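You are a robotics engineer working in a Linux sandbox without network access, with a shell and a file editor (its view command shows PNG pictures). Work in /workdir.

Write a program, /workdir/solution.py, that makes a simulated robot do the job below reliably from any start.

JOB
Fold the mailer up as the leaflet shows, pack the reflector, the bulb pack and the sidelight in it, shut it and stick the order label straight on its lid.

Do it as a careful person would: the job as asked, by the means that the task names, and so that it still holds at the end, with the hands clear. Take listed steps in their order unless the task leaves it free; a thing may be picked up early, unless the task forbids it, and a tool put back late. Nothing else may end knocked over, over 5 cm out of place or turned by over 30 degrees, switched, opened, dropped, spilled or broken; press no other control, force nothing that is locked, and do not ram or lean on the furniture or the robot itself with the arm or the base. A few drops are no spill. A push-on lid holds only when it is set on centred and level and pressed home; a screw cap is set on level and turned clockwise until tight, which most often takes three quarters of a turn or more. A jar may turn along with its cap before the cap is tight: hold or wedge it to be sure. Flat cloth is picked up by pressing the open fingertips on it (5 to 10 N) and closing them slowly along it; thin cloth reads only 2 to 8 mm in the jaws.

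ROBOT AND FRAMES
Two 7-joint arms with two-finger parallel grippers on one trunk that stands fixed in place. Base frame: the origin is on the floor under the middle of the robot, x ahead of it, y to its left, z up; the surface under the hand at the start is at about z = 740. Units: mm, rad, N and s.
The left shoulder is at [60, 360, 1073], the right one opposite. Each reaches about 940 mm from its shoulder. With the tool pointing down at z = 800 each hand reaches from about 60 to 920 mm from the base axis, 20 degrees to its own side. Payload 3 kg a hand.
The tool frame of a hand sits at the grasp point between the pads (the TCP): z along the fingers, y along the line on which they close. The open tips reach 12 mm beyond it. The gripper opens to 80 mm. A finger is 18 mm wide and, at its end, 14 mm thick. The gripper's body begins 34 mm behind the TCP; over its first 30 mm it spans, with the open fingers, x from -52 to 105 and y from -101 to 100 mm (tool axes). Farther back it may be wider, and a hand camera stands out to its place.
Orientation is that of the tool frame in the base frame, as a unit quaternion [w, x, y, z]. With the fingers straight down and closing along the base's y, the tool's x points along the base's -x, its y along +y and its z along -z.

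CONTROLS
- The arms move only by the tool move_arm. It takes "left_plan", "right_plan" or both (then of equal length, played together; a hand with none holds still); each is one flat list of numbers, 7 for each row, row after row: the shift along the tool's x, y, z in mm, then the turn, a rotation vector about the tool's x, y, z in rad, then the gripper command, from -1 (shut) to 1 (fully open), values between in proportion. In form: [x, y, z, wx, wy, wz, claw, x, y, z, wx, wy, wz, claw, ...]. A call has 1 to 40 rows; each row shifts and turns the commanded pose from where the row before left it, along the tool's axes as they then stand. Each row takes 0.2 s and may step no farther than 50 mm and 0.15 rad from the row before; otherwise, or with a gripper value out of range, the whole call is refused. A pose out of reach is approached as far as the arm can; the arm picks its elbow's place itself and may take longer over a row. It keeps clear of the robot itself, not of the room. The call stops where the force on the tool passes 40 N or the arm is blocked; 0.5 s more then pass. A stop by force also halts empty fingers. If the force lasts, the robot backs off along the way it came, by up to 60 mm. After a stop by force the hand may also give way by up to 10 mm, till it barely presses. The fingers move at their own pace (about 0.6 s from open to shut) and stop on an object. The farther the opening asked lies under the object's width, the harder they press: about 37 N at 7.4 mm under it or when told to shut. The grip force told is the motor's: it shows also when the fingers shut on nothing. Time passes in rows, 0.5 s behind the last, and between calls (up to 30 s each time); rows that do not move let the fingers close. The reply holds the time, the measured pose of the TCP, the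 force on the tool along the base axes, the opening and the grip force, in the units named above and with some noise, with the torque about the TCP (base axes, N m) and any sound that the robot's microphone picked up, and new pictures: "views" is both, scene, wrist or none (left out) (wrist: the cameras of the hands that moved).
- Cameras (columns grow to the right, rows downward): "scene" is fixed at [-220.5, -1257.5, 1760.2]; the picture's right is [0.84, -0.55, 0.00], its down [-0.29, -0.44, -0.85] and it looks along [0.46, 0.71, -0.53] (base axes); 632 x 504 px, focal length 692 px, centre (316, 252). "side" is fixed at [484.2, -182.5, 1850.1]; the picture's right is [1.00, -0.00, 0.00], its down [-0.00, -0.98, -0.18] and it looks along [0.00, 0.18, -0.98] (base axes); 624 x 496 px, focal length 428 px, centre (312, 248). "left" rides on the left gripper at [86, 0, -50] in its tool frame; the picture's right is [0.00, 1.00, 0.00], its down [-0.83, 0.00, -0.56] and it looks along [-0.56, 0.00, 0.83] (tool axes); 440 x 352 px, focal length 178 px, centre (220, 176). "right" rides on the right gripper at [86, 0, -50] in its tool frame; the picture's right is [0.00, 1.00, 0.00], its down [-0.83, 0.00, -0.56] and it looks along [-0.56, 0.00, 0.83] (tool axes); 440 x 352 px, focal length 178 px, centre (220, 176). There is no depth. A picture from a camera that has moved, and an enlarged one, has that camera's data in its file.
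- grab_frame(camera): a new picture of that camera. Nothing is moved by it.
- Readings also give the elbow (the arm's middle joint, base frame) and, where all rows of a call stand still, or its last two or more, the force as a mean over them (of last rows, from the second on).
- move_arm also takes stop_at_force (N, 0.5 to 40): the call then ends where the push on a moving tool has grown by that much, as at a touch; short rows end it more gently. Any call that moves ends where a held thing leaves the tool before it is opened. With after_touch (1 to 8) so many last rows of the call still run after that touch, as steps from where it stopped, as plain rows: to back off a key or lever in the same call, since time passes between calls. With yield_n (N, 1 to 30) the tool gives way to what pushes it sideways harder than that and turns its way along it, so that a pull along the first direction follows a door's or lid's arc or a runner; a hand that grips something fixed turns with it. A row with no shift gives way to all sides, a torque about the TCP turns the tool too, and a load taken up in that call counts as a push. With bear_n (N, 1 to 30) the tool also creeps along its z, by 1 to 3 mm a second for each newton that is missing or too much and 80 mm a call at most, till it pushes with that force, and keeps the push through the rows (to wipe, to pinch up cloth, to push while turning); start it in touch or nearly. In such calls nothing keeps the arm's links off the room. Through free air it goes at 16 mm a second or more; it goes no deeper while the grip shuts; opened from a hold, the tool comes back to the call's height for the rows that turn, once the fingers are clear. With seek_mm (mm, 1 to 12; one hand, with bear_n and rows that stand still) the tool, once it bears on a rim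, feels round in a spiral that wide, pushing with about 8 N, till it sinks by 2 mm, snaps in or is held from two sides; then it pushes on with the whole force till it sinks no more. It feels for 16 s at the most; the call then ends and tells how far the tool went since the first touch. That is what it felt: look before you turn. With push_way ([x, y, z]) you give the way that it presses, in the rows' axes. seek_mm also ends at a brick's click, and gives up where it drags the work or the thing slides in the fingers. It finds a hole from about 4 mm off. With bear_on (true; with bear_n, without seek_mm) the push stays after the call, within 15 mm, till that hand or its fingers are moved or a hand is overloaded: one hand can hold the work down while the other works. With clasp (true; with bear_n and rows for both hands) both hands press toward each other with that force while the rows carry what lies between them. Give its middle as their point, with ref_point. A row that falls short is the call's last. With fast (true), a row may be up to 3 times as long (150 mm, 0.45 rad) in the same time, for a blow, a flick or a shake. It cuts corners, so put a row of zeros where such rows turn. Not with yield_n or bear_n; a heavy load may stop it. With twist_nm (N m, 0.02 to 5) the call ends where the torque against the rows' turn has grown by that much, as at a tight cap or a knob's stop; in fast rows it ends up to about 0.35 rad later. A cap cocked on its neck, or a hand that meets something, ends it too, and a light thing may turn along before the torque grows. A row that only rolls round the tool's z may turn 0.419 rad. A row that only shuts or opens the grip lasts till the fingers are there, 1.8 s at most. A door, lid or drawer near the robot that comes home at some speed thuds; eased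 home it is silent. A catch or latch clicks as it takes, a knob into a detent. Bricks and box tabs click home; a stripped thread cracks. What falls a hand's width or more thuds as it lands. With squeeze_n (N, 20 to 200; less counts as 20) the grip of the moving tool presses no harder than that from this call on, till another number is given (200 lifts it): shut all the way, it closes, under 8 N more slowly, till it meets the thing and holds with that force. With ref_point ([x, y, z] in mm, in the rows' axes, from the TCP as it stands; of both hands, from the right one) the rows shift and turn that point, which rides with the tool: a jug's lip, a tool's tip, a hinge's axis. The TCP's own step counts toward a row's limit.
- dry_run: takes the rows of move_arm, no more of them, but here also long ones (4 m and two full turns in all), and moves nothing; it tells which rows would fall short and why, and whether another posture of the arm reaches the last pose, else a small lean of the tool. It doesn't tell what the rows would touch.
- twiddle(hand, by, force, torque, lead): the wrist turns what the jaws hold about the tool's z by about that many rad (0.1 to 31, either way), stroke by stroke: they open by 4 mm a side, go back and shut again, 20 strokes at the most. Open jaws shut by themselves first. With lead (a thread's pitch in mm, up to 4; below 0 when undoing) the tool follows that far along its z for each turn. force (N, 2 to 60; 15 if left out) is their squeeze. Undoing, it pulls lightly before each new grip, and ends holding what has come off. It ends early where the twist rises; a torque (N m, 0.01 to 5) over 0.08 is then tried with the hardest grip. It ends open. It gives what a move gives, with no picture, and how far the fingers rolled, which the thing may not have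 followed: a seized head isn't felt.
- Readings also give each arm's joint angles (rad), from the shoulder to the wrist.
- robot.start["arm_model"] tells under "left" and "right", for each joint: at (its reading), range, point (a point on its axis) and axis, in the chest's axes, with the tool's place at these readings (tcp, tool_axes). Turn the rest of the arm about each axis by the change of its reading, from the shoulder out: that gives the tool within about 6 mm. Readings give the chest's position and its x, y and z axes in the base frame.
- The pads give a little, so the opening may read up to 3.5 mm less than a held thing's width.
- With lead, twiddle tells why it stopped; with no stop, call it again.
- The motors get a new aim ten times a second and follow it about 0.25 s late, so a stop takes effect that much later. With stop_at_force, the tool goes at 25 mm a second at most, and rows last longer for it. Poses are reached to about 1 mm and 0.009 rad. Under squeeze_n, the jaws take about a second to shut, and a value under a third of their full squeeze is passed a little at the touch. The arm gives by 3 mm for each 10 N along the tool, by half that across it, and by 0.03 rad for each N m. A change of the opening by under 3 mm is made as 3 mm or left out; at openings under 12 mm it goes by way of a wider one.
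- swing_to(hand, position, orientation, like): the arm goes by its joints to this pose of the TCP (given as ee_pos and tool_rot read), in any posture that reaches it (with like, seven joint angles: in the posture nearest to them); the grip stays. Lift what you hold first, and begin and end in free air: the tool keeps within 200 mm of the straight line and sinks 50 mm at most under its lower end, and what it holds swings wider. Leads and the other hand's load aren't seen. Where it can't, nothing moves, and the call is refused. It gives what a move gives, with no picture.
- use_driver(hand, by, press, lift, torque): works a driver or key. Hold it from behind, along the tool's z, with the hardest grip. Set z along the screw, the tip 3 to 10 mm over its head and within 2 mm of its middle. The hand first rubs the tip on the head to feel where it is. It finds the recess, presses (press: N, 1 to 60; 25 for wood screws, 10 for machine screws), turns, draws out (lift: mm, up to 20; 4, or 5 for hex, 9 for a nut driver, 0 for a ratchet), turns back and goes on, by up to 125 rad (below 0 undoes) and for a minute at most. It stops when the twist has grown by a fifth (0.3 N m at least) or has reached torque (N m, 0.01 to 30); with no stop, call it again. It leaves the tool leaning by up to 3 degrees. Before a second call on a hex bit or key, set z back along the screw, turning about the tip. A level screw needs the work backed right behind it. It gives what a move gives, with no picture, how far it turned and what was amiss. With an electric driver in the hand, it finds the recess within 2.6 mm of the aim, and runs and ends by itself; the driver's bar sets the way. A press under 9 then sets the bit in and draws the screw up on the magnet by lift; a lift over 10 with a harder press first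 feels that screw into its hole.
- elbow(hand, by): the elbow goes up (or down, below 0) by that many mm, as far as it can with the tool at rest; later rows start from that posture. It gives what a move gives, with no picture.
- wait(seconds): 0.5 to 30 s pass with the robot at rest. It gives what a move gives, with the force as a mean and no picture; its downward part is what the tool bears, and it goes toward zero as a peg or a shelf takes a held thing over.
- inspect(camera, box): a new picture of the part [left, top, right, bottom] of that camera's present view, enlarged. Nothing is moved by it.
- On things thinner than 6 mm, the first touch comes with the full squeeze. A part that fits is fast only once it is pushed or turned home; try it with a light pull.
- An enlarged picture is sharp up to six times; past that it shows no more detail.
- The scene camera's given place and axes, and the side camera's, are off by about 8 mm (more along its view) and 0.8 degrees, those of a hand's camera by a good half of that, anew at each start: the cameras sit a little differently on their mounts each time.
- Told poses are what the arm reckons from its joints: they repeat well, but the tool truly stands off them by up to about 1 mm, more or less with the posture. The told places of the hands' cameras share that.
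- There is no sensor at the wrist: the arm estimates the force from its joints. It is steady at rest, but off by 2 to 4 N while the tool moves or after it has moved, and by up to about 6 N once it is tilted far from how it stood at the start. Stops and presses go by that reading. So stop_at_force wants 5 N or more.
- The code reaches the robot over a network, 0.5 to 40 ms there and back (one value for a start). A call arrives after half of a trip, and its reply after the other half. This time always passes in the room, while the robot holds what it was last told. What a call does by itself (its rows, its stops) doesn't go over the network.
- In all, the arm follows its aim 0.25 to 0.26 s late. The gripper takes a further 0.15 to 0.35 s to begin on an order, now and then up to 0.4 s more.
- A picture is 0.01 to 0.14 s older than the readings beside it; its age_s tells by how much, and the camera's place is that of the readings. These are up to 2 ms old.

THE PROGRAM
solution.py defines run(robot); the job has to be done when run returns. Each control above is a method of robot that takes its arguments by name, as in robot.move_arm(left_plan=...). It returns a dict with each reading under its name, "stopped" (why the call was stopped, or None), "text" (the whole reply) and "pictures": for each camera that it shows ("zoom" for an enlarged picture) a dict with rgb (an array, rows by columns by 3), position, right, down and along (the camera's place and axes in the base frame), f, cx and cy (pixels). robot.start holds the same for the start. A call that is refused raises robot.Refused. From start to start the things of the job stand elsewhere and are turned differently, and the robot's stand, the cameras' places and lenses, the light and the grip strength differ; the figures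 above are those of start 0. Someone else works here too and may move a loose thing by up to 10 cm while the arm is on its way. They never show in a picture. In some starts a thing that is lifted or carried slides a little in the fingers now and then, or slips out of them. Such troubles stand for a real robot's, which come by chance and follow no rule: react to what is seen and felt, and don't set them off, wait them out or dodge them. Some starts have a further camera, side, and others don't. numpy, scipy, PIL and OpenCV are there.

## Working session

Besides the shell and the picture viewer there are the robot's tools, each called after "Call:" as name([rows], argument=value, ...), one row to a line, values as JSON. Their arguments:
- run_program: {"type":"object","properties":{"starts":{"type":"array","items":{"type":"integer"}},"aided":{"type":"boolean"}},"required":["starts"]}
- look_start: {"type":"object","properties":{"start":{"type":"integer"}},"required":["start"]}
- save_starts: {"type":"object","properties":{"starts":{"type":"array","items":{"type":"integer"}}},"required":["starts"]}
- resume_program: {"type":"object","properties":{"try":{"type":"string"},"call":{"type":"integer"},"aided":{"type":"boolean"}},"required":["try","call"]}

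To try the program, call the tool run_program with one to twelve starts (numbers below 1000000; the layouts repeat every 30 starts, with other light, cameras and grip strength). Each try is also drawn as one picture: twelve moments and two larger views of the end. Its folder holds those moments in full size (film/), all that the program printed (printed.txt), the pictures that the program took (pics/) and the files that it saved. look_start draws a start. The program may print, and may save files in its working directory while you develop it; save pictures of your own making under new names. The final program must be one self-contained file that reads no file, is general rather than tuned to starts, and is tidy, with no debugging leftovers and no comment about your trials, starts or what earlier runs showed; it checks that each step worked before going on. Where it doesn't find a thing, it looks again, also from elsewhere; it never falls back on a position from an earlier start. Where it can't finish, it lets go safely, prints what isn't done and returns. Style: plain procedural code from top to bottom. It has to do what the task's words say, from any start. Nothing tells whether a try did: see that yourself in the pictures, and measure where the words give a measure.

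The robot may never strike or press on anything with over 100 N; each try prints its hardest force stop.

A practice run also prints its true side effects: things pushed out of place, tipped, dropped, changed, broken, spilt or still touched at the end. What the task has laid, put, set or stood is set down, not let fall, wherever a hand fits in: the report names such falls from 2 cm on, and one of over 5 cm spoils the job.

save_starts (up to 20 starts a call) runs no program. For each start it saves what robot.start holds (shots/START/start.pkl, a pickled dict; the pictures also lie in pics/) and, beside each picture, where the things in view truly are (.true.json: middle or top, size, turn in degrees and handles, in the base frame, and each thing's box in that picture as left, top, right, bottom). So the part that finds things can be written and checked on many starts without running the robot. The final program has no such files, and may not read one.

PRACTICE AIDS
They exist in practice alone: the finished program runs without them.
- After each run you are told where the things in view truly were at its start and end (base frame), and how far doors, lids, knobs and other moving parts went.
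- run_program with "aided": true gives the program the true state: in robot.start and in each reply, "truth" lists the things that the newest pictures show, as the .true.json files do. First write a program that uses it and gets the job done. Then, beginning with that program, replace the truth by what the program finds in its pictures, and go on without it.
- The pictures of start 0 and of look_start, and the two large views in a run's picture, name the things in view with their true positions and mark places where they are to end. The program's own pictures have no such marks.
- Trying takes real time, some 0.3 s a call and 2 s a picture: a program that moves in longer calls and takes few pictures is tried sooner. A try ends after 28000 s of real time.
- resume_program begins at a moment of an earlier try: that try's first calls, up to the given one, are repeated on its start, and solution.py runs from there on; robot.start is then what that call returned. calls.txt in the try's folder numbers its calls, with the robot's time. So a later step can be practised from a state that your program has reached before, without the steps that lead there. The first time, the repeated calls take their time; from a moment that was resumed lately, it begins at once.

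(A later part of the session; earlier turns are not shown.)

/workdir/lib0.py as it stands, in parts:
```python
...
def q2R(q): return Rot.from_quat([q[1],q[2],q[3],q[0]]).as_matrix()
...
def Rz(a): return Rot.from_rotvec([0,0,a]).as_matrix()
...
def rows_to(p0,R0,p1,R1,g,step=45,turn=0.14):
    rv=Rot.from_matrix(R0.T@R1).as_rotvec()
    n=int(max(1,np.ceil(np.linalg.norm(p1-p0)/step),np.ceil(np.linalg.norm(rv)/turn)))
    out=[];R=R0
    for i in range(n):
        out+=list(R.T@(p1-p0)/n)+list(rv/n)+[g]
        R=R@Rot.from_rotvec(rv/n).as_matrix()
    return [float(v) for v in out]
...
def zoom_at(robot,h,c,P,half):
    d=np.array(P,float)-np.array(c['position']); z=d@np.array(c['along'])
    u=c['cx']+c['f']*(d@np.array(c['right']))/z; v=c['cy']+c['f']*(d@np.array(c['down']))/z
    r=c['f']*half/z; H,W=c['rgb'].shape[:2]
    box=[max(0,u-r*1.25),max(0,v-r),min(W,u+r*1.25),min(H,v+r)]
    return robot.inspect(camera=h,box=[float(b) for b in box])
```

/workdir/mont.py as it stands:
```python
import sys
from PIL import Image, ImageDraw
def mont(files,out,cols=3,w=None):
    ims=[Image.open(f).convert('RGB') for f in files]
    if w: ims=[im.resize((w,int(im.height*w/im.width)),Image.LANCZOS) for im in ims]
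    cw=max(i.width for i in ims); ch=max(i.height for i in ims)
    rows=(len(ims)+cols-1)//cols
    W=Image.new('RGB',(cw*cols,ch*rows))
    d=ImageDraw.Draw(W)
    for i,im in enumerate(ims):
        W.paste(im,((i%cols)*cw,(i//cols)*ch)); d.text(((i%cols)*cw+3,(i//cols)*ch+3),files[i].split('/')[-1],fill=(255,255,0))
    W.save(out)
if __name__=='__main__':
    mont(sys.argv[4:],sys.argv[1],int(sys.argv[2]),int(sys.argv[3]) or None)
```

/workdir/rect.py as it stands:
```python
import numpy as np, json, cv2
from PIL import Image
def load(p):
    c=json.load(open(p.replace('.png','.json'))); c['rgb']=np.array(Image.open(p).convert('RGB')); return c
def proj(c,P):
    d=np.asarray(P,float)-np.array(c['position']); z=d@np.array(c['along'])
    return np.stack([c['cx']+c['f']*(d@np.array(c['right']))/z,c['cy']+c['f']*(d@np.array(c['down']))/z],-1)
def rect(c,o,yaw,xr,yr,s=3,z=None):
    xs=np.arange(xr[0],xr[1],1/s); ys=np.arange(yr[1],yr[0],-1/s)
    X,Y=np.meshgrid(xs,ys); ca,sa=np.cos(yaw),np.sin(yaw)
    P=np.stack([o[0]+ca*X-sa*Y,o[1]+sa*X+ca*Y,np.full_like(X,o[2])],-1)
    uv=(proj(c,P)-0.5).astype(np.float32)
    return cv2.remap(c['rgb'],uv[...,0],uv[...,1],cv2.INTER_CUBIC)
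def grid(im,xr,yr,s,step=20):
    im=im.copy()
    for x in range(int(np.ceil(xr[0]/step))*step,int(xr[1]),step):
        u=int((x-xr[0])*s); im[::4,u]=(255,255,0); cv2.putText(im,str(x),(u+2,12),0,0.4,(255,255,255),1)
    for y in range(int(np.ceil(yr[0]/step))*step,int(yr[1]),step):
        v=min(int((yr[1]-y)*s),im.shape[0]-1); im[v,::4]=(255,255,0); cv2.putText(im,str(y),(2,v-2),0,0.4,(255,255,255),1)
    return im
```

View /workdir/tmp/a.png

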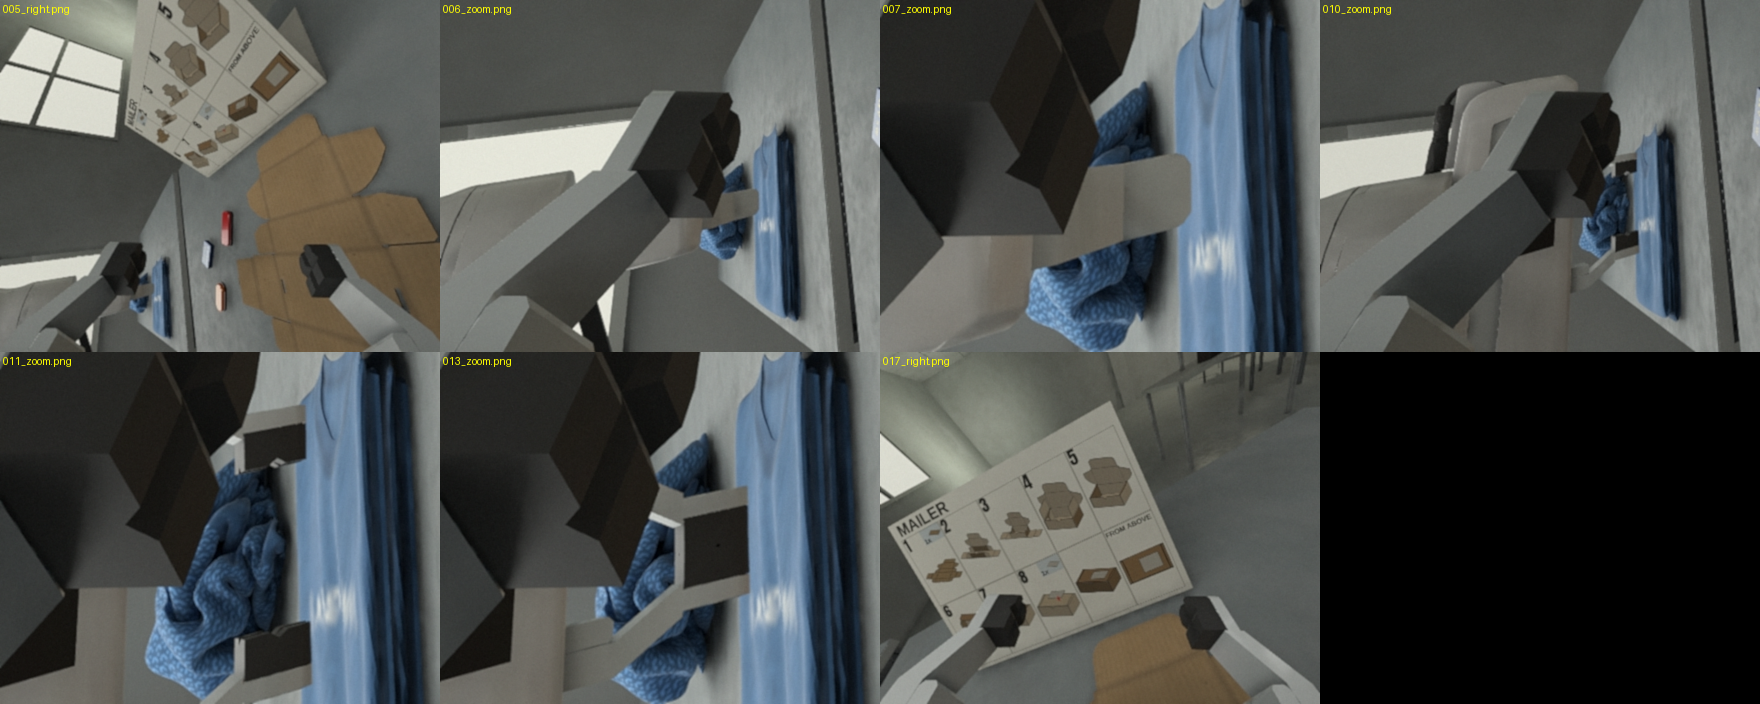

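```bash
cd /workdir; cat lib0.py > solution.py; cat >> solution.py <<'E'
def run(robot):
    s=robot.start
    def go(h,p,R,g=1,**k):
        nonlocal s
        s=robot.move_arm(**{h+'_plan':rows_to(np.array(s[h+'_ee_pos']),q2R(s[h+'_tool_rot']),np.array(p,float),R,g)+[0,0,0,0,0,0,g]*4},**k)
        print([l for l in s['text'].split('\n') if 'reach' in l or 'short' in l], s[h+'_ee_pos'],s[h+'_tool_rot'])
    c=s['pictures']['scene']
    P=np.array([480,-450,1100.])
    d=P-np.array(c['position']); d/=np.linalg.norm(d)
    z=np.array([0,0,-1.]); z-=d*(z@d); z/=np.linalg.norm(z)
    R=np.array([-d,np.cross(z,-d),z]).T
    go('right',P,R,-1)
    zoom_at(robot,'scene',c,P-z*70,130); zoom_at(robot,'scene',c,P-z*15,50)
    go('right',P,R,1)
    zoom_at(robot,'scene',c,P-z*15,70)
    go('right',P,R@Rz(np.pi/2),-1)
    zoom_at(robot,'scene',c,P-z*70,130); zoom_at(robot,'scene',c,P-z*15,50)
    go('right',P,R@Rz(np.pi/2),-1,views='wrist')
    print(R)
E
```

```text
(no output)
```

Call:
run_program(starts=[0])

```text
start 0: the program ran to its end; ended at 10 s after 9 calls; force stops 0; side effects: none; picture: runs/005_start0/film.png
truly, at the start (base frame, mm): mailer middle [680.0, -102.0, 741.0], turned 58.0 degrees; reflector middle [828.0, 241.0, 748.0], turned -78.0 degrees; mailer inside top [676.0, -99.0, 743.0], turned 58.0 degrees; bulb pack middle [605.0, 161.0, 748.0], turned 3.0 degrees; sidelight middle [576.0, 297.0, 748.0], turned 163.0 degrees; order label middle [521.0, -353.0, 816.0], turned -121.0 degrees; mailer right lid wing middle [593.0, 70.0, 741.0], turned to 0.0 degrees (shut 90.0, open 0.0); mailer right back ear middle [667.0, 33.0, 741.0], turned to 0.0 degrees (shut 90.0, open 0.0); mailer right inner wall middle [779.0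, 59.0, 741.0], turned to -0.0 degrees (shut 90.0, open 0.0); label feeder middle [567.0, -380.0, 777.0], turned -121.0 degrees; mailer left back ear middle [554.0, -150.0, 741.0], turned to 0.0 degrees (shut 90.0, open 0.0); mailer left inner wall middle [580.0, -262.0, 741.0], turned to -0.0 degrees (shut 90.0, open 0.0); mailer right wall top middle [761.0, 30.0, 741.0], turned to -0.0 degrees (shut 90.0, open 0.0); mailer left wall top middle [598.0, -233.0, 741.0], turned to -0.0 degrees (shut 90.0, open 0.0); mailer left lid wing middle [487.0, -100.0, 741.0], turned to 0.0 degrees (shut 90.0, open 0.0); mailer tuck flap middle [474.0, 26.0, 741.0], turned to -0.0 degrees (shut 90.0, open 0.0)
truly, at the end (base frame, mm): mailer middle [680.0, -102.0, 741.0], turned 58.0 degrees; reflector middle [828.0, 241.0, 748.0], turned -78.0 degrees; mailer inside top [676.0, -99.0, 743.0], turned 58.0 degrees; bulb pack middle [605.0, 161.0, 748.0], turned 3.0 degrees; sidelight middle [576.0, 297.0, 748.0], turned 163.0 degrees; order label middle [521.0, -353.0, 816.0], turned -121.0 degrees; mailer right lid wing middle [593.0, 70.0, 741.0], turned to 0.0 degrees (shut 90.0, open 0.0); mailer right back ear middle [667.0, 33.0, 741.0], turned to 0.0 degrees (shut 90.0, open 0.0); label feeder middle [567.0, -380.0, 777.0], turned -121.0 degrees; mailer right inner wall middle [779.0, 59.0, 741.0], turned to -0.0 degrees (shut 90.0, open 0.0); mailer right wall top middle [761.0, 30.0, 741.0], turned to -0.0 degrees (shut 90.0, open 0.0); mailer tuck flap middle [474.0, 26.0, 741.0], turned to -0.0 degrees (shut 90.0, open 0.0); mailer lid middle [540.0, -15.0, 741.0], turned to -0.0 degrees (shut 90.0, open 0.0); mailer right outer wall middle [743.0, 1.0, 741.0],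 turned to -0.0 degrees (shut 90.0, open 0.0); mailer back wall middle [609.0, -58.0, 741.0], turned to -0.0 degrees (shut 90.0, open 0.0); mailer left inner wall middle [580.0, -262.0, 741.0], turned to -0.0 degrees (shut 90.0, open 0.0)
truly, parts that move: mailer right lid wing turns from 90 (shut) to 0 (open) degrees: 0 at the start, 0 to 0 on the way, 0 at the end; mailer right back ear turns from 90 (shut) to 0 (open) degrees: 0 at the start, 0 to 0 on the way, 0 at the end; mailer right inner wall turns from 90 (shut) to 0 (open) degrees: -0 at the start, -0 to -0 on the way, -0 at the end; mailer left back ear turns from 90 (shut) to 0 (open) degrees: 0 at the start, 0 to 0 on the way, 0 at the end; mailer left inner wall turns from 90 (shut) to 0 (open) degrees: -0 at the start, -0 to -0 on the way, -0 at the end; mailer right wall top turns from 90 (shut) to 0 (open) degrees: -0 at the start, -0 to -0 on the way, -0 at the end; mailer left wall top turns from 90 (shut) to 0 (open) degrees: -0 at the start, -0 to -0 on the way, -0 at the end; mailer left lid wing turns from 90 (shut) to 0 (open) degrees: 0 at the start, 0 to 0 on the way, 0 at the end
[] [480.3, -449.5, 1100.4] [-0.247, -0.401, 0.875, -0.112]
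[] [480.3, -450.1, 1099.2] [-0.251, -0.397, 0.876, -0.113]
[] [480.0, -449.6, 1101.2] [-0.093, 0.336, 0.902, -0.257]
[] [480.0, -449.6, 1099.6] [-0.093, 0.336, 0.902, -0.257]
[[-5.57531314e-01 -7.55380346e-01 -3.44324507e-01]
 [-6.42693128e-01  6.55286604e-01 -3.96919400e-01]
 [ 5.25456351e-01 -2.77555756e-17 -8.50820559e-01]]
```

```bash
cd /workdir; d=$(ls -d runs/* | tail -1); python3 - <<E
from rect import *
import glob
fs=sorted(glob.glob('$d/pics/*zoom.png'))
P=np.array([480,-450,1100.])
ims=[]
for k,f in enumerate(fs):
    c=load(f)
    d=P-np.array(c['position']); d/=np.linalg.norm(d)
    z=np.array([0,0,-1.]); z-=d*(z@d); z/=np.linalg.norm(z); r=np.cross(d,-z)
    xr,yr,s=((-130,130),(-30,190),2.4) if k in(0,3) else ((-65,65),(-30,80),4.8)
    X,Y=np.meshgrid(np.arange(xr[0],xr[1],1/s),np.arange(yr[1],yr[0],-1/s))
    uv=(proj(c,P+X[...,None]*r-Y[...,None]*z)-.5).astype(np.float32)
    im=cv2.remap(c['rgb'],uv[...,0],uv[...,1],cv2.INTER_CUBIC)
    Image.fromarray(grid(im,xr,yr,s,20 if s<3 else 10)).save(f'tmp/g{k}.png')
E
python3 mont.py tmp/a.png 3 0 tmp/g?.png $(ls $d/pics/*right.png | tail -1)
```

```text
(no output)
```

View /workdir/tmp/a.png

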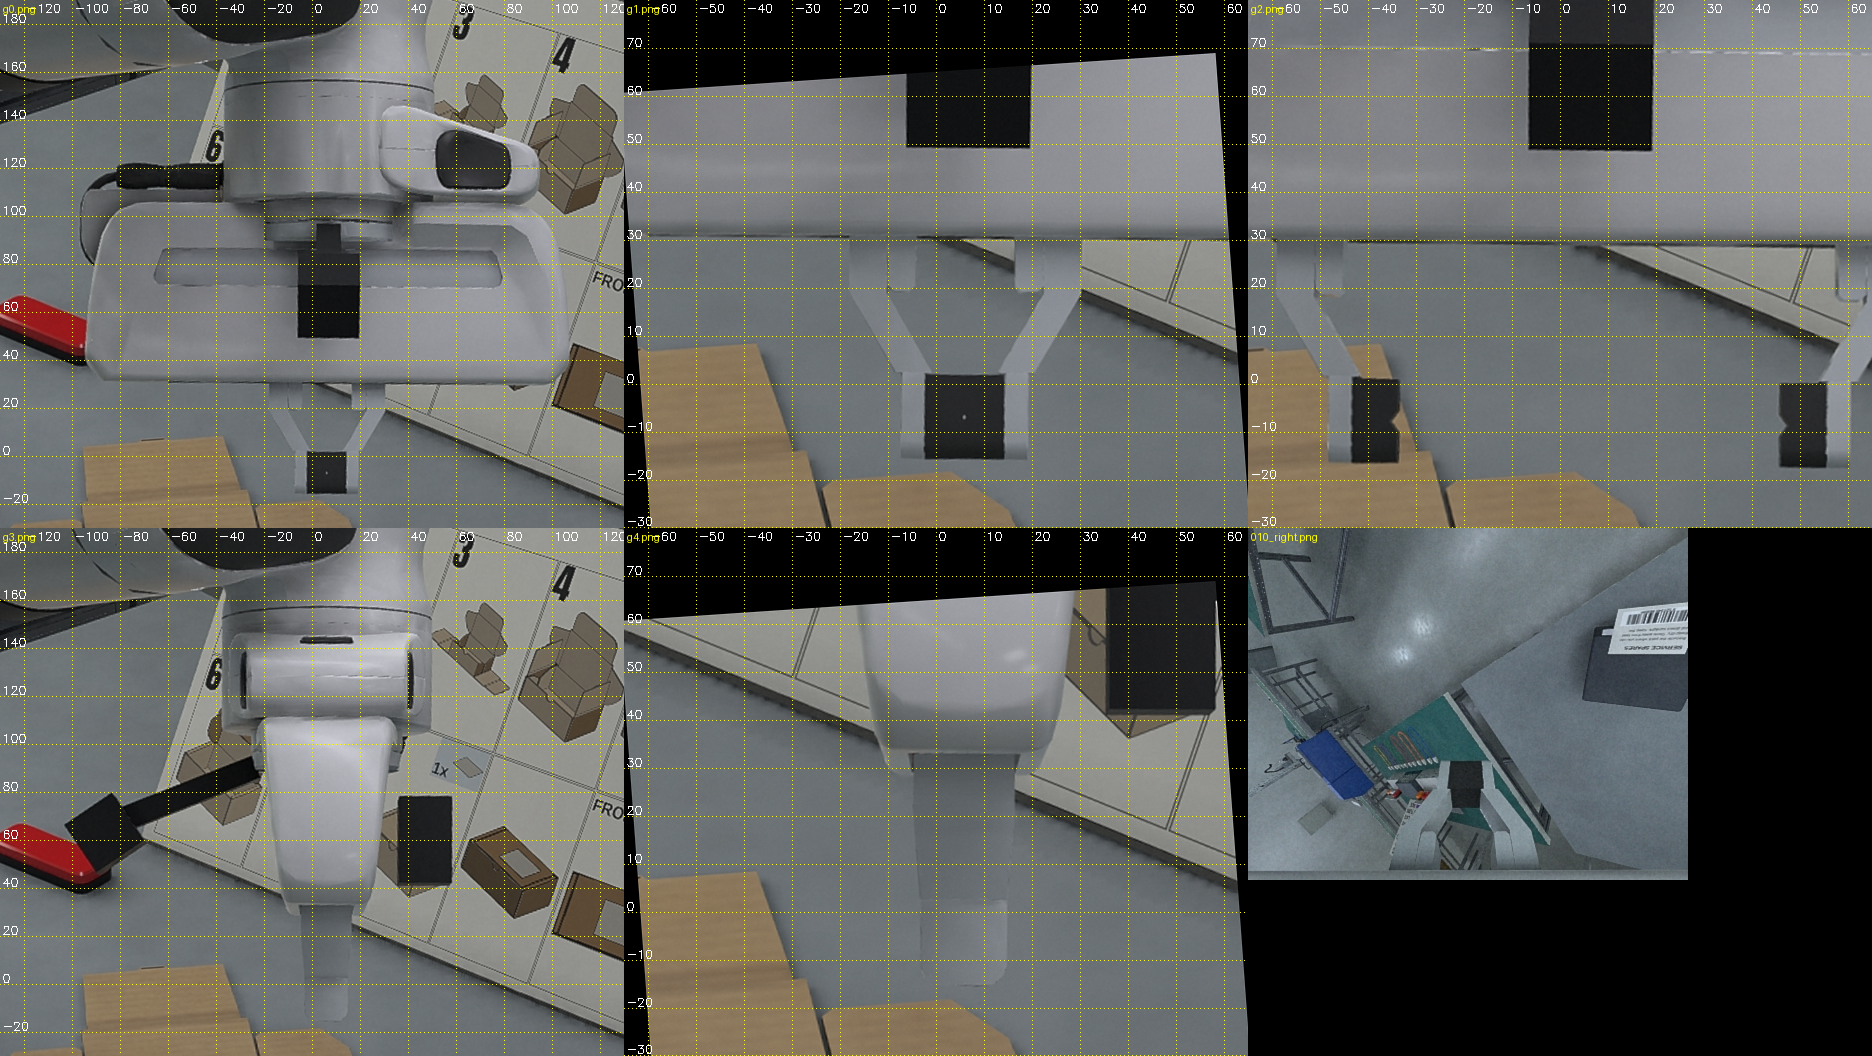

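```bash
cd /workdir; cat > lib1.py <<'E'
import numpy as np
from scipy.spatial.transform import Rotation as Rot
rad=np.radians
def q2R(q): return Rot.from_quat([q[1],q[2],q[3],q[0]]).as_matrix()
def R2q(R):
    q=Rot.from_matrix(R).as_quat(); return [float(q[3]),float(q[0]),float(q[1]),float(q[2])]
def Rz(a): return Rot.from_rotvec([0,0,rad(a)]).as_matrix()
def Ry(a): return Rot.from_rotvec([0,rad(a),0]).as_matrix()
def Rx(a): return Rot.from_rotvec([rad(a),0,0]).as_matrix()
DOWN=np.diag([-1.,1,-1])
V=lambda *a: np.array(a,float)
S={}
def init(robot):
    S['robot']=robot; S['r']=robot.start; S['g']={h:robot.start[h+'_width']/40-1 for h in('left','right')}
def pose(h): return np.array(S['r'][h+'_ee_pos']),q2R(S['r'][h+'_tool_rot'])
def rows(h,way,step,turn):
    p0,R0=pose(h); out=[]
    for w in way:
        p1,R1=w[0],w[1]
        if len(w)>2: S['g'][h]=w[2]/40-1
        rv=Rot.from_matrix(R0.T@R1).as_rotvec()
        n=int(max(1,np.ceil(np.linalg.norm(p1-p0)/step),np.ceil(np.linalg.norm(rv)/turn)))
        R=R0
        for i in range(n):
            out.append([float(v) for v in list(R.T@(p1-p0)/n)+list(rv/n)+[np.clip(S['g'][h],-1,1)]])
            R=R@Rot.from_rotvec(rv/n).as_matrix()
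        p0,R0=p1,R1
    return out
def note(h,tag=''):
    r=S['r']; p,R=pose(h)
    ex=[l for l in r['text'].split('\n') if ':' not in l or not (l.startswith(('left_','right_','chest','t:','truth')) or 'allow a turn' in l)]
    q=S['R'].T@(p-S['o']); F=S['R'].T@np.array(r[h+'_contact_force'])
    print(f"{r['t']:.0f} {tag} {h[0]} p{q.round(1)} F{F.round(1)} w{r[h+'_width']}",r['stopped'] or '',*[e[:230] for e in ex])
def move(h,way,step=45,turn=.14,tag='',**k):
    rs=rows(h,way,step,turn)
    for i in range(0,len(rs),40):
        S['r']=S['robot'].move_arm(**{h+'_plan':sum(rs[i:i+40],[])},**k)
        if S['r']['stopped']: break
    note(h,tag)
def still(h,n=2,tag='',**k):
    S['r']=S['robot'].move_arm(**{h+'_plan':[0,0,0,0,0,0,float(np.clip(S['g'][h],-1,1))]*n},**k); note(h,tag)
def M(p,R,*g): return (S['o']+S['R']@np.array(p,float),S['R']@R)+g
def truth(cam='side'):
    r=S['robot'].grab_frame(camera=cam)
    T={t['name']:t for t in r.get('truth',[])}
    return T
def angles(cams=('side',)):
    T={}
    for c in cams: T.update(truth(c))
    m=T.get('mailer')
    print('   ',m and (m['centre'],m['yaw'],m['tilt']),{n[7:]:t['now'] for n,t in T.items() if 'now' in t and abs(t['now'])>0})
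    return T
def frame_from_truth(T):
    m=T['mailer']; S['o']=V(m['centre'][0],m['centre'][1],740); S['R']=Rz(m['yaw'])
def zoom_at(cam,P,half):
    c=S['robot'].start['pictures'][cam]
    d=np.array(P,float)-np.array(c['position']); z=d@np.array(c['along'])
    u=c['cx']+c['f']*(d@np.array(c['right']))/z; v=c['cy']+c['f']*(d@np.array(c['down']))/z
    r=c['f']*half/z; H,W=c['rgb'].shape[:2]
    return S['robot'].inspect(camera=cam,box=[float(b) for b in [max(0,u-r*1.25),max(0,v-r),min(W,u+r*1.25),min(H,v+r)]])
# tool down in the mailer frame, camera side pointing to azimuth az (deg)
def D(az): return Rz(az-180)@DOWN
def tip(p,R,off=(0,0,12)): return np.array(p,float)-R@np.array(off,float)
E
cat lib1.py > solution.py; cat >> solution.py <<'E'
def run(robot):
    init(robot); frame_from_truth({t['name']:t for t in robot.start['truth']})
    # left holds the left outer wall, open
    RL=Ry(-25)@D(180)
    move('left',[M((-190,0,200),RL,70),M(tip((-180,0,20),RL),RL)])
    move('left',[M(tip((-180,0,-5),RL),RL)],stop_at_force=8)
    still('left'); still('left')
    still('left',5,bear_n=15,bear_on=True)
    R=D(-90)
    move('right',[M((30,-135,150),R,0),M(tip((30,-135,15),R),R)])
    move('right',[M(tip((30,-135,-5),R),R)],stop_at_force=6)
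    still('right');still('right')
    p,_=pose('right')
    for i in range(3):
        S['r']=robot.move_arm(right_plan=[0,0,1,0,0,0,-1]+[0,0,0,0,0,0,-1]*2); note('right')
    still('right');still('right')
    move('right',[M(tip((30,-135,10),R),R)]);still('right')
    move('right',[M(tip((30,-135,.5),R),R)]);still('right')
    move('right',[M(tip((30,-115,.5),R),R)],stop_at_force=5,views='both');still('right')
    angles()
    y0=(S['R'].T@(pose('right')[0]-S['o']))[1]
    for a in (3,6,10,15,20,30):
        move('right',[M(tip((30,y0+63*(1-np.cos(rad(a)))+.5,.5+63*np.sin(rad(a))),R),R)],step=2)
        angles(); note('left')
    still('right',views='both')
E
```

```text
(no output)
```

Call:
run_program(starts=[16], aided=true)

```text
start 16: the program ran to its end; ended at 34 s after 34 calls; force stops 1, the hardest at 40 N; side effects: sp mailer left inner is still touched; picture: runs/006_start16/film.png
truly, at the start (base frame, mm): mailer middle [399.0, -116.0, 741.0], turned -97.0 degrees; reflector middle [551.0, 97.0, 748.0], turned -25.0 degrees; mailer inside top [403.0, -117.0, 743.0], turned -97.0 degrees; bulb pack middle [509.0, 237.0, 748.0], turned 145.0 degrees; sidelight middle [395.0, 198.0, 748.0], turned 157.0 degrees; order label middle [369.0, -465.0, 816.0], turned -117.0 degrees; mailer right lid wing middle [550.0, -236.0, 741.0], turned to 0.0 degrees (shut 90.0, open 0.0); mailer right back ear middle [467.0, -233.0, 741.0], turned to 0.0 degrees (shut 90.0, open 0.0); mailer lid middle [562.0, -136.0, 741.0], turned to -0.0 degrees (shut 90.0, open 0.0); mailer tuck flap middle [639.0, -146.0, 741.0], turned to -0.0 degrees (shut 90.0, open 0.0); mailer back wall middle [481.0, -126.0, 741.0], turned to -0.0 degrees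 (shut 90.0, open 0.0); mailer left inner wall middle [422.0, 71.0, 741.0], turned to -0.0 degrees (shut 90.0, open 0.0); mailer right outer wall middle [384.0, -235.0, 741.0], turned to -0.0 degrees (shut 90.0, open 0.0); mailer right wall top middle [380.0, -270.0, 741.0], turned to -0.0 degrees (shut 90.0, open 0.0); mailer right inner wall middle [376.0, -304.0, 741.0], turned to -0.0 degrees (shut 90.0, open 0.0); mailer left wall top middle [418.0, 37.0, 741.0], turned to -0.0 degrees (shut 90.0, open 0.0)
truly, at the end (base frame, mm): mailer middle [406.0, -116.0, 742.0], turned -96.0 degrees; reflector middle [551.0, 97.0, 748.0], turned -25.0 degrees; mailer inside top [410.0, -117.0, 743.0], turned -96.0 degrees; bulb pack middle [509.0, 237.0, 748.0], turned 145.0 degrees; sidelight middle [395.0, 198.0, 748.0], turned 157.0 degrees; order label middle [369.0, -465.0, 816.0], turned -117.0 degrees; mailer left inner wall middle [425.0, 72.0, 741.0], turned to 0.0 degrees (shut 90.0, open 0.0); mailer left wall top middle [422.0, 38.0, 742.0], turned to -0.0 degrees (shut 90.0, open 0.0); mailer front wall middle [323.0, -108.0, 742.0], turned to -0.0 degrees (shut 90.0, open 0.0); mailer left outer wall middle [418.0, 3.0, 742.0], turned to -0.0 degrees (shut 90.0, open 0.0); mailer right front ear middle [314.0, -215.0, 742.0], turned to 0.0 degrees (shut 90.0, open 0.0); mailer left front ear middle [336.0, -1.0, 742.0], turned to 0.0 degrees (shut 90.0, open 0.0); mailer left back ear middle [498.0, -18.0, 742.0], turned to 0.0 degrees (shut 90.0, open 0.0); mailer right outer wall middle [393.0, -236.0, 742.0], turned to 0.0 degrees (shut 90.0, open 0.0); mailer right wall top middle [390.0, -270.0, 742.0], turned to 0.0 degrees (shut 90.0, open 0.0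); mailer left lid wing middle [579.0, -33.0, 742.0], turned to 0.0 degrees (shut 90.0, open 0.0)
truly, parts that move: mailer right lid wing turns from 90 (shut) to 0 (open) degrees: 0 at the start, 0 to 0 on the way, 0 at the end; mailer right back ear turns from 90 (shut) to 0 (open) degrees: 0 at the start, 0 to 0 on the way, 0 at the end; mailer lid turns from 90 (shut) to 0 (open) degrees: -0 at the start, -0 to -0 on the way, -0 at the end; mailer tuck flap turns from 90 (shut) to 0 (open) degrees: -0 at the start, -0 to -0 on the way, -0 at the end; mailer back wall turns from 90 (shut) to 0 (open) degrees: -0 at the start, -0 to -0 on the way, 0 at the end; mailer left inner wall turns from 90 (shut) to 0 (open) degrees: -0 at the start, -0 to 0.2 on the way, 0 at the end; mailer right outer wall turns from 90 (shut) to 0 (open) degrees: -0 at the start, -0 to -0 on the way, 0 at the end; mailer right wall top turns from 90 (shut) to 0 (open) degrees: -0 at the start, -0 to -0 on the way, 0 at the end
, the hardest at 40 N
21  r p[  30.  -135.1   18.2] F[0.3 1.7 0.6] w0.0  stops so far: 1, the hardest at 40 N
22  r p[  30.  -135.    18.7] F[0.3 2.5 0.8] w0.0  stops so far: 1, the hardest at 40 N
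23  r p[  30.2 -135.    12.5] F[0.4 0.2 3.1] w0.0  stops so far: 1, the hardest at 40 N
24  r p[  30.2 -135.1   12.7] F[0.3 0.2 2.9] w0.0  stops so far: 1, the hardest at 40 N
25  r p[  30.  -122.1   12.9] F[-0.1  0.2  0.7] w0.0 stopped in row 1 (right hand): the force on the tool changed by as much as was asked; the commanded pose now lies on the row's line, as far along as the tool got stops so far: 1, the hardest at 40 N stopped in row 1 (right hand): the force on the tool changed by as much as was asked; the commanded pose now lies on the row's line, as far along as the tool got
26  r p[  30.  -122.2   12.9] F[-0.5  0.5  0.6] w0.0  stops so far: 1, the hardest at 40 N
    ([406.0, -116.0, 742.0], -96.0, 0) {'left inner wall': 0.1}
27  r p[  30.1 -121.5   15.5] F[-1.   2.1  0.9] w0.0  stops so far: 1, the hardest at 40 N
    ([406.0, -116.0, 742.0], -96.0, 0) {'left inner wall': 0.1, 'left wall top': -0.1}
27  l p[-185.5    0.3   18. ] F[2.  1.9 1. ] w70.0  stops so far: 1, the hardest at 40 N
28  r p[  29.4 -120.3   19.2] F[-0.8  0.5  1.6] w0.0  stops so far: 1, the hardest at 40 N
    ([406.0, -116.0, 742.0], -96.0, 0) {'left inner wall': 0.1, 'left wall top': -0.1}
28  l p[-185.6    0.2   18. ] F[2.8 1.7 0.6] w70.0  stops so far: 1, the hardest at 40 N
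29  r p[  29.9 -121.6   22.8] F[-1.9  0.7 -0.1] w0.0  stops so far: 1, the hardest at 40 N
    ([406.0, -116.0, 742.0], -96.0, 0) {'left inner wall': 0.1}
29  l p[-185.5    0.2   18. ] F[3.2 1.6 1. ] w70.0  stops so far: 1, the hardest at 40 N
30  r p[  30.1 -118.9   29.5] F[-0.8  1.  -0.2] w0.0  stops so far: 1, the hardest at 40 N
    ([406.0, -116.0, 742.0], -96.0, 0) {}
30  l p[-185.6    0.2   18. ] F[3.1 1.2 0.9] w70.0  stops so far: 1, the hardest at 40 N
32  r p[  30.  -118.4   34. ] F[-1.8  1.  -0.3] w0.0  stops so far: 1, the hardest at 40 N
    ([406.0, -116.0, 742.0], -96.0, 0) {'left inner wall': 0.1}
32  l p[-185.5    0.2   18. ] F[3.  0.8 1.3] w70.0  stops so far: 1, the hardest at 40 N
33  r p[  31.1 -113.    43.3] F[-1.5  0.4  0. ] w0.0  stops so far: 1, the hardest at 40 N
    ([406.0, -116.0, 742.0], -96.0, 0) {}
33  l p[-185.4    0.2   18. ] F[3.1 0.7 1.4] w70.0  stops so far: 1, the hardest at 40 N
34  r p[  30.9 -112.9   43.3] F[-1.4  0.4 -0.1] w0.0  stops so far: 1, the hardest at 40 N
```

```bash
cd /workdir; d=$(ls -d runs/* | tail -1); cat $d/printed.txt | cut -c1-300
```

```text
4  l p[-185.2    0.    30.5] F[3.9 0.4 1.8] w70.0 
5  l p[-185.9   -0.3   18. ] F[1.8 3.2 0.8] w70.0 stopped in row 1 (left hand): the force on the tool changed by as much as was asked; the commanded pose now lies on the row's line, as far along as the tool got stopped in row 1 (left hand): the force on the tool changed by as much as was asked; the 
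6  l p[-185.7   -0.2   18. ] F[2.1 3.3 0.4] w70.0 
7  l p[-185.7   -0.2   18. ] F[2.1 3.2 0.3] w70.0 
9  l p[-185.5   -0.    17.6] F[-3.5 -1.4 15.1] w70.0 
12  r p[  30.5 -135.2   26.4] F[-1.7  0.6  1.4] w0.0 
14  r p[  29.8 -135.2   12.2] F[-1.3  1.5  1.6] w0.0 stopped in row 1 (right hand): the force on the tool passed its limit at 40 N (the readings are from after the stop); the commanded pose is now the measured one stops so far: 1, the hardest at 40 N stopped in row 1 (right hand): the force on the t
14  r p[  30.1 -135.3   12.2] F[-1.7  0.7  0.4] w0.0  stops so far: 1, the hardest at 40 N
15  r p[  30.1 -135.3   12.2] F[-1.5  0.5  0.2] w0.0  stops so far: 1, the hardest at 40 N
16  r p[  30.1 -135.2   12.2] F[-1.8  0.2  3.8] w0.0  stops so far: 1, the hardest at 40 N
18  r p[  30.1 -135.2   12.2] F[-1.7  0.1  7.8] w0.0  stops so far: 1, the hardest at 40 N
19  r p[  30.1 -135.2   12.2] F[-1.2  0.1 11.3] w0.0  stops so far: 1, the hardest at 40 N
20  r p[  30.1 -135.2   12.2] F[-1.5 -0.2 11.3] w0.0  stops so far: 1, the hardest at 40 N
21  r p[  30.1 -135.2   12.2] F[-1.   0.1 11.5] w0.0  stops so far: 1, the hardest at 40 N
21  r p[  30.  -135.1   18.2] F[0.3 1.7 0.6] w0.0  stops so far: 1, the hardest at 40 N
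22  r p[  30.  -135.    18.7] F[0.3 2.5 0.8] w0.0  stops so far: 1, the hardest at 40 N
23  r p[  30.2 -135.    12.5] F[0.4 0.2 3.1] w0.0  stops so far: 1, the hardest at 40 N
24  r p[  30.2 -135.1   12.7] F[0.3 0.2 2.9] w0.0  stops so far: 1, the hardest at 40 N
25  r p[  30.  -122.1   12.9] F[-0.1  0.2  0.7] w0.0 stopped in row 1 (right hand): the force on the tool changed by as much as was asked; the commanded pose now lies on the row's line, as far along as the tool got stops so far: 1, the hardest at 40 N stopped in row 1 (right hand): the force on the 
26  r p[  30.  -122.2   12.9] F[-0.5  0.5  0.6] w0.0  stops so far: 1, the hardest at 40 N
    ([406.0, -116.0, 742.0], -96.0, 0) {'left inner wall': 0.1}
27  r p[  30.1 -121.5   15.5] F[-1.   2.1  0.9] w0.0  stops so far: 1, the hardest at 40 N
    ([406.0, -116.0, 742.0], -96.0, 0) {'left inner wall': 0.1, 'left wall top': -0.1}
27  l p[-185.5    0.3   18. ] F[2.  1.9 1. ] w70.0  stops so far: 1, the hardest at 40 N
28  r p[  29.4 -120.3   19.2] F[-0.8  0.5  1.6] w0.0  stops so far: 1, the hardest at 40 N
    ([406.0, -116.0, 742.0], -96.0, 0) {'left inner wall': 0.1, 'left wall top': -0.1}
28  l p[-185.6    0.2   18. ] F[2.8 1.7 0.6] w70.0  stops so far: 1, the hardest at 40 N
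29  r p[  29.9 -121.6   22.8] F[-1.9  0.7 -0.1] w0.0  stops so far: 1, the hardest at 40 N
    ([406.0, -116.0, 742.0], -96.0, 0) {'left inner wall': 0.1}
29  l p[-185.5    0.2   18. ] F[3.2 1.6 1. ] w70.0  stops so far: 1, the hardest at 40 N
30  r p[  30.1 -118.9   29.5] F[-0.8  1.  -0.2] w0.0  stops so far: 1, the hardest at 40 N
    ([406.0, -116.0, 742.0], -96.0, 0) {}
30  l p[-185.6    0.2   18. ] F[3.1 1.2 0.9] w70.0  stops so far: 1, the hardest at 40 N
32  r p[  30.  -118.4   34. ] F[-1.8  1.  -0.3] w0.0  stops so far: 1, the hardest at 40 N
    ([406.0, -116.0, 742.0], -96.0, 0) {'left inner wall': 0.1}
32  l p[-185.5    0.2   18. ] F[3.  0.8 1.3] w70.0  stops so far: 1, the hardest at 40 N
33  r p[  31.1 -113.    43.3] F[-1.5  0.4  0. ] w0.0  stops so far: 1, the hardest at 40 N
    ([406.0, -116.0, 742.0], -96.0, 0) {}
33  l p[-185.4    0.2   18. ] F[3.1 0.7 1.4] w70.0  stops so far: 1, the hardest at 40 N
34  r p[  30.9 -112.9   43.3] F[-1.4  0.4 -0.1] w0.0  stops so far: 1, the hardest at 40 N
```

```bash
cd /workdir; python3 - <<'E'
s=open('lib1.py').read()
a=s.index('def init'); b=s.index('def M(')
new='''LOG=open('log.txt','w')
def log(*a): print(*a,file=LOG,flush=True)
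def init(robot):
    S['robot']=robot; S['r']=robot.start; S['g']={h:robot.start[h+'_width'] for h in('left','right')}
    S['c']={h:pose(h) for h in('left','right')}; S['n']=0
def pose(h): return np.array(S['r'][h+'_ee_pos']),q2R(S['r'][h+'_tool_rot'])
def rows(h,way,step,turn):
    p0,R0=S['c'][h]; out=[]; g=S['g'][h]
    for w in way:
        p1,R1=w[0],w[1]
        if len(w)>2: g=w[2]
        rv=Rot.from_matrix(R0.T@R1).as_rotvec()
        n=int(max(1,np.ceil(np.linalg.norm(p1-p0)/step-1e-6),np.ceil(np.linalg.norm(rv)/turn)))
        R=R0
        for i in range(n):
            row=[float(v) for v in list(R.T@(p1-p0)/n)+list(rv/n)+[np.clip(g/40-1,-1,1)]]
            R=R@Rot.from_rotvec(rv/n).as_matrix()
            out.append((row,p0+(p1-p0)*(i+1)/n,R,g))
        p0,R0=p1,R1
    return out
def note(h,tag=''):
    r=S['r']; p,R=pose(h)
    ex=[l for l in r['text'].split('\\n') if ':' not in l or not (l.startswith(('left_','right_','chest','t:','truth','stop')) or 'allow a turn' in l)]
    q=S['R'].T@(p-S['o']); F=S['R'].T@np.array(r[h+'_contact_force']); e=S['R'].T@(S['c'][h][0]-p)
    f=lambda v:' '.join('%.1f'%x for x in v)
    log(f"#{S['n']} {tag} {h[0]} p {f(q)} | e {f(e)} | F {f(F)} w{r[h+'_width']}",(r['stopped'] or '')[:75],*[e[:200] for e in ex])
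def call(name,**k):
    S['n']+=1
    return getattr(S['robot'],name)(**k)
def play(plans,tag='',**k):
    n=max(len(v) for v in plans.values())
    for h,v in plans.items():
        while len(v)<n: v.append(([0]*6+[v[-1][0][6]],)+v[-1][1:])
    for i in range(0,n,40):
        r=S['r']=call('move_arm',**{h+'_plan':sum([x[0] for x in v[i:i+40]],[]) for h,v in plans.items()},**k)
        for h,v in plans.items():
            last=v[i:i+40][-1]; S['g'][h]=last[3]
            if r['stopped'] and "row's line" in r['stopped']:
                j=i+int(r['stopped'].split('row ')[1].split()[0])-1
                a=v[j-1][1] if j>i else S['c'][h][0]; d=v[j][1]-a
                S['c'][h]=(a+d*((pose(h)[0]-a)@d)/max(d@d,1e-9),v[j][2])
            elif r['stopped'] or 'out of reach' in r['text'] or 'bear_n' in k: S['c'][h]=pose(h)
            else: S['c'][h]=last[1:3]
        if r['stopped']: break
    for h in plans: note(h,tag)
def move(h,way,step=45,turn=.14,tag='',**k): play({h:rows(h,way,step,turn)},tag,**k)
def still(h,n=2,tag='',**k): move(h,[S['c'][h]]*n,tag=tag,**k)
'''
s=s[:a]+new+s[b:]
s=s.replace("S['robot'].grab_frame(camera=cam)","call('grab_frame',camera=cam)").replace("print('   ',","log('   ',").replace("S['robot'].inspect(camera","call('inspect',camera")
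open('lib1.py','w').write(s)
E
cat > last.sh <<'E'
d=$(ls -d /workdir/runs/* | tail -1); cat $(find $d -name log.txt) | cut -c1-${1:-260}
E
cat lib1.py > solution.py; cat >> solution.py <<'E'
def run(robot):
    init(robot); frame_from_truth({t['name']:t for t in robot.start['truth']})
    RL=D(180)
    move('left',[M((-150,0,200),RL,70),M(tip((-150,0,8),RL),RL)])
    move('left',[M(tip((-150,0,-3),RL),RL)],step=1.5); still('left')
    for R,hw in ((D(-90),9),(D(0),13.5)):
        move('right',[M((-30+60,-135,100),R,0),M(tip((30,-135,6),R),R)])
        y0=-114.5-hw+2
        move('right',[M(tip((30,y0-6,.5),R),R)],step=3);still('right')
        move('right',[M(tip((30,y0,.5),R),R)],step=2);still('right')
        angles()
        for a in (3,6,10,20):
            move('right',[M(tip((30,y0+63*(1-np.cos(rad(a))),.5+63*np.sin(rad(a))),R),R)],step=2)
            angles()
        note('left')
        move('right',[M(tip((30,-140,30),R),R)])
        angles()
E
```

```text
(no output)
```

Call:
run_program(starts=[16], aided=true)

```text
start 16: the program ran to its end; ended at 33 s after 35 calls; force stops 0; side effects: sp mailer left side is still touched; sp mailer left roll is still touched; sp mailer left inner is still touched; picture: runs/007_start16/film.png
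truly, at the start (base frame, mm): mailer middle [399.0, -116.0, 741.0], turned -97.0 degrees; reflector middle [551.0, 97.0, 748.0], turned -25.0 degrees; mailer inside top [403.0, -117.0, 743.0], turned -97.0 degrees; bulb pack middle [509.0, 237.0, 748.0], turned 145.0 degrees; sidelight middle [395.0, 198.0, 748.0], turned 157.0 degrees; order label middle [369.0, -465.0, 816.0], turned -117.0 degrees; mailer right lid wing middle [550.0, -236.0, 741.0], turned to 0.0 degrees (shut 90.0, open 0.0); mailer right back ear middle [467.0, -233.0, 741.0], turned to 0.0 degrees (shut 90.0, open 0.0); mailer lid middle [562.0, -136.0, 741.0], turned to -0.0 degrees (shut 90.0, open 0.0); mailer tuck flap middle [639.0, -146.0, 741.0], turned to -0.0 degrees (shut 90.0, open 0.0); mailer back wall middle [481.0, -126.0, 741.0], turned to -0.0 degrees (shut 90.0, open 0.0); mailer left inner wall middle [422.0, 71.0, 741.0], turned to -0.0 degrees (shut 90.0, open 0.0); mailer right outer wall middle [384.0, -235.0, 741.0], turned to -0.0 degrees (shut 90.0, open 0.0); mailer right wall top middle [380.0, -270.0, 741.0], turned to -0.0 degrees (shut 90.0, open 0.0); mailer right inner wall middle [376.0, -304.0, 741.0], turned to -0.0 degrees (shut 90.0, open 0.0); mailer left wall top middle [418.0, 37.0, 741.0], turned to -0.0 degrees (shut 90.0, open 0.0)
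truly, at the end (base frame, mm): mailer middle [400.0, -117.0, 742.0], turned -97.0 degrees; reflector middle [551.0, 97.0, 748.0], turned -25.0 degrees; mailer inside top [404.0, -117.0, 743.0], turned -97.0 degrees; bulb pack middle [509.0, 237.0, 748.0], turned 145.0 degrees; sidelight middle [395.0, 198.0, 748.0], turned 157.0 degrees; order label middle [369.0, -465.0, 816.0], turned -117.0 degrees; mailer left wall top middle [418.0, 37.0, 741.0], turned to 0.3 degrees (shut 90.0, open 0.0); mailer left outer wall middle [414.0, 2.0, 741.0], turned to -0.1 degrees (shut 90.0, open 0.0); mailer left inner wall middle [422.0, 71.0, 742.0], turned to 0.0 degrees (shut 90.0, open 0.0); mailer front wall middle [318.0, -107.0, 742.0], turned to 1.0 degrees (shut 90.0, open 0.0); mailer left back ear middle [494.0, -19.0, 742.0], turned to 0.9 degrees (shut 90.0, open 0.0); mailer left front ear middle [332.0, -1.0, 742.0], turned to 0.6 degrees (shut 90.0, open 0.0); mailer right front ear middle [307.0, -214.0, 742.0], turned to 0.0 degrees (shut 90.0, open 0.0); mailer left lid wing middle [575.0, -36.0, 742.0], turned to 0.8 degrees (shut 90.0, open 0.0); mailer back wall middle [483.0, -126.0, 742.0], turned to 0.0 degrees (shut 90.0, open 0.0); mailer right outer wall middle [386.0, -236.0, 742.0], turned to 0.0 degrees (shut 90.0, open 0.0)
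truly, parts that move: mailer right lid wing turns from 90 (shut) to 0 (open) degrees: 0 at the start, 0 to 0 on the way, 0 at the end; mailer right back ear turns from 90 (shut) to 0 (open) degrees: 0 at the start, 0 to 0 on the way, 0 at the end; mailer lid turns from 90 (shut) to 0 (open) degrees: -0 at the start, -0 to -0 on the way, -0 at the end; mailer tuck flap turns from 90 (shut) to 0 (open) degrees: -0 at the start, -0 to -0 on the way, -0 at the end; mailer back wall turns from 90 (shut) to 0 (open) degrees: -0 at the start, -0 to -0 on the way, 0 at the end; mailer left inner wall turns from 90 (shut) to 0 (open) degrees: -0 at the start, -0 to -0 on the way, 0 at the end; mailer right outer wall turns from 90 (shut) to 0 (open) degrees: -0 at the start, -0 to -0 on the way, 0 at the end; mailer right wall top turns from 90 (shut) to 0 (open) degrees: -0 at the start, -0 to -0 on the way, -0 at the end
```

```bash
cd /workdir; sh last.sh
```

```text
#1  l p -149.6 -0.4 20.0 | e -0.4 0.4 0.0 | F 3.1 0.2 2.0 w70.0 
#2  l p -149.7 -0.0 15.2 | e -0.3 0.0 -6.2 | F -0.5 -3.2 18.1 w70.0 
#3  l p -149.7 -0.0 15.2 | e -0.3 0.0 -6.2 | F -0.6 -3.1 18.1 w70.0 
#4  r p 29.9 -135.6 17.9 | e 0.1 0.6 0.1 | F -1.4 0.5 2.0 w0.0 
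#5  r p 30.1 -127.3 13.0 | e -0.1 -0.2 -0.5 | F -0.4 -0.9 0.7 w0.0 
#6  r p 30.1 -127.3 13.1 | e -0.1 -0.2 -0.6 | F -0.6 -1.1 0.6 w0.0 
#7  r p 30.7 -122.7 12.6 | e -0.7 1.2 -0.1 | F 0.2 -4.7 0.3 w0.0 
#8  r p 30.7 -122.6 12.5 | e -0.7 1.1 0.0 | F 0.2 -4.6 0.1 w0.0 
    ([400.0, -117.0, 741.0], -97.0, 0) {'left wall top': 0.3, 'left outer wall': -0.1}
#10  r p 30.5 -122.5 15.3 | e -0.5 1.1 0.5 | F -0.7 -2.6 -0.8 w0.0 
    ([400.0, -117.0, 742.0], -97.0, 0) {'left wall top': 0.3, 'left outer wall': 0.4, 'front wall': 1.5, 'left back ear': 0.4, 'left front ear': 0.2, 'left lid wing': 0.3}
#12  r p 30.0 -121.2 19.4 | e 0.0 0.1 -0.3 | F -0.7 -1.8 -0.2 w0.0 
    ([400.0, -117.0, 742.0], -97.0, 0) {'left wall top': 0.3, 'left outer wall': -0.1, 'front wall': 1.2, 'left back ear': 0.8, 'left front ear': 0.6, 'left lid wing': 0.7}
#14  r p 30.3 -120.2 24.0 | e -0.3 -0.3 -0.6 | F -0.1 -0.4 0.6 w0.0 
    ([400.0, -117.0, 742.0], -97.0, 0) {'left wall top': 0.3, 'left outer wall': -0.1, 'front wall': 1.2, 'left back ear': 0.8, 'left front ear': 0.6, 'left lid wing': 0.7}
#16  r p 30.4 -117.9 34.7 | e -0.4 0.2 -0.7 | F -0.1 -0.3 -1.5 w0.0 
    ([400.0, -117.0, 741.0], -97.0, 0) {'left wall top': 0.3, 'left outer wall': -0.1, 'front wall': 1.2, 'left back ear': 0.8, 'left front ear': 0.6, 'left lid wing': 0.7}
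#17  l p -149.4 0.3 15.2 | e -0.6 -0.3 -6.2 | F -0.1 -2.1 17.7 w70.0 
#18  r p 30.5 -139.5 42.7 | e -0.5 -0.5 -0.7 | F -0.9 1.5 1.0 w0.0 
    ([400.0, -117.0, 741.0], -97.0, 0) {'left wall top': 0.3, 'left outer wall': -0.1, 'front wall': 1.2, 'left back ear': 0.8, 'left front ear': 0.6, 'left lid wing': 0.7}
#20  r p 30.6 -134.8 18.0 | e -0.6 -0.2 0.0 | F -1.4 0.3 2.4 w0.0 
#21  r p 30.0 -132.4 12.7 | e 0.0 0.4 -0.2 | F -2.1 0.6 1.5 w0.0 
#22  r p 29.9 -132.1 12.8 | e 0.1 0.1 -0.3 | F -2.2 0.7 1.4 w0.0 
#23  r p 29.9 -126.6 12.9 | e 0.1 0.6 -0.4 | F -2.1 -1.9 0.4 w0.0 
#24  r p 29.8 -126.5 12.9 | e 0.2 0.5 -0.4 | F -1.9 -1.9 0.5 w0.0 
    ([400.0, -117.0, 742.0], -97.0, 0) {'left wall top': 0.3, 'left outer wall': -0.1, 'front wall': 1.1, 'left back ear': 0.8, 'left front ear': 0.6, 'left lid wing': 0.7}
#26  r p 30.2 -126.2 15.2 | e -0.2 0.2 0.6 | F -3.7 -1.7 -1.6 w0.0 
    ([400.0, -117.0, 743.0], -97.0, 1) {'left wall top': 0.3, 'left outer wall': 0.7, 'front wall': 1.9, 'left back ear': 0.8, 'left front ear': 0.6, 'left lid wing': 0.7}
#28  r p 29.6 -125.7 18.7 | e 0.4 0.1 0.4 | F -1.0 0.2 0.3 w0.0 
    ([400.0, -117.0, 741.0], -97.0, 0) {'left wall top': 0.3, 'left outer wall': -0.1, 'front wall': 1.1, 'left back ear': 0.9, 'left front ear': 0.6, 'left lid wing': 0.8}
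#30  r p 30.0 -124.5 23.6 | e 0.0 -0.6 -0.2 | F -1.0 0.1 -0.2 w0.0 
    ([400.0, -117.0, 741.0], -97.0, 0) {'left wall top': 0.3, 'left outer wall': -0.1, 'front wall': 1.1, 'left back ear': 0.9, 'left front ear': 0.6, 'left lid wing': 0.8}
#32  r p 30.1 -122.3 34.3 | e -0.1 0.1 -0.3 | F -1.1 1.5 -1.8 w0.0 
    ([400.0, -117.0, 741.0], -97.0, 0) {'left wall top': 0.3, 'left outer wall': -0.1, 'front wall': 1.0, 'left back ear': 0.9, 'left front ear': 0.6, 'left lid wing': 0.8}
#33  l p -149.3 0.5 15.2 | e -0.7 -0.5 -6.2 | F 1.1 -1.0 16.2 w70.0 
#34  r p 30.5 -139.6 42.7 | e -0.5 -0.4 -0.7 | F -0.5 0.6 0.7 w0.0 
    ([400.0, -117.0, 742.0], -97.0, 0) {'left wall top': 0.3, 'left outer wall': -0.1, 'front wall': 1.0, 'left back ear': 0.9, 'left front ear': 0.6, 'left lid wing': 0.8}
```

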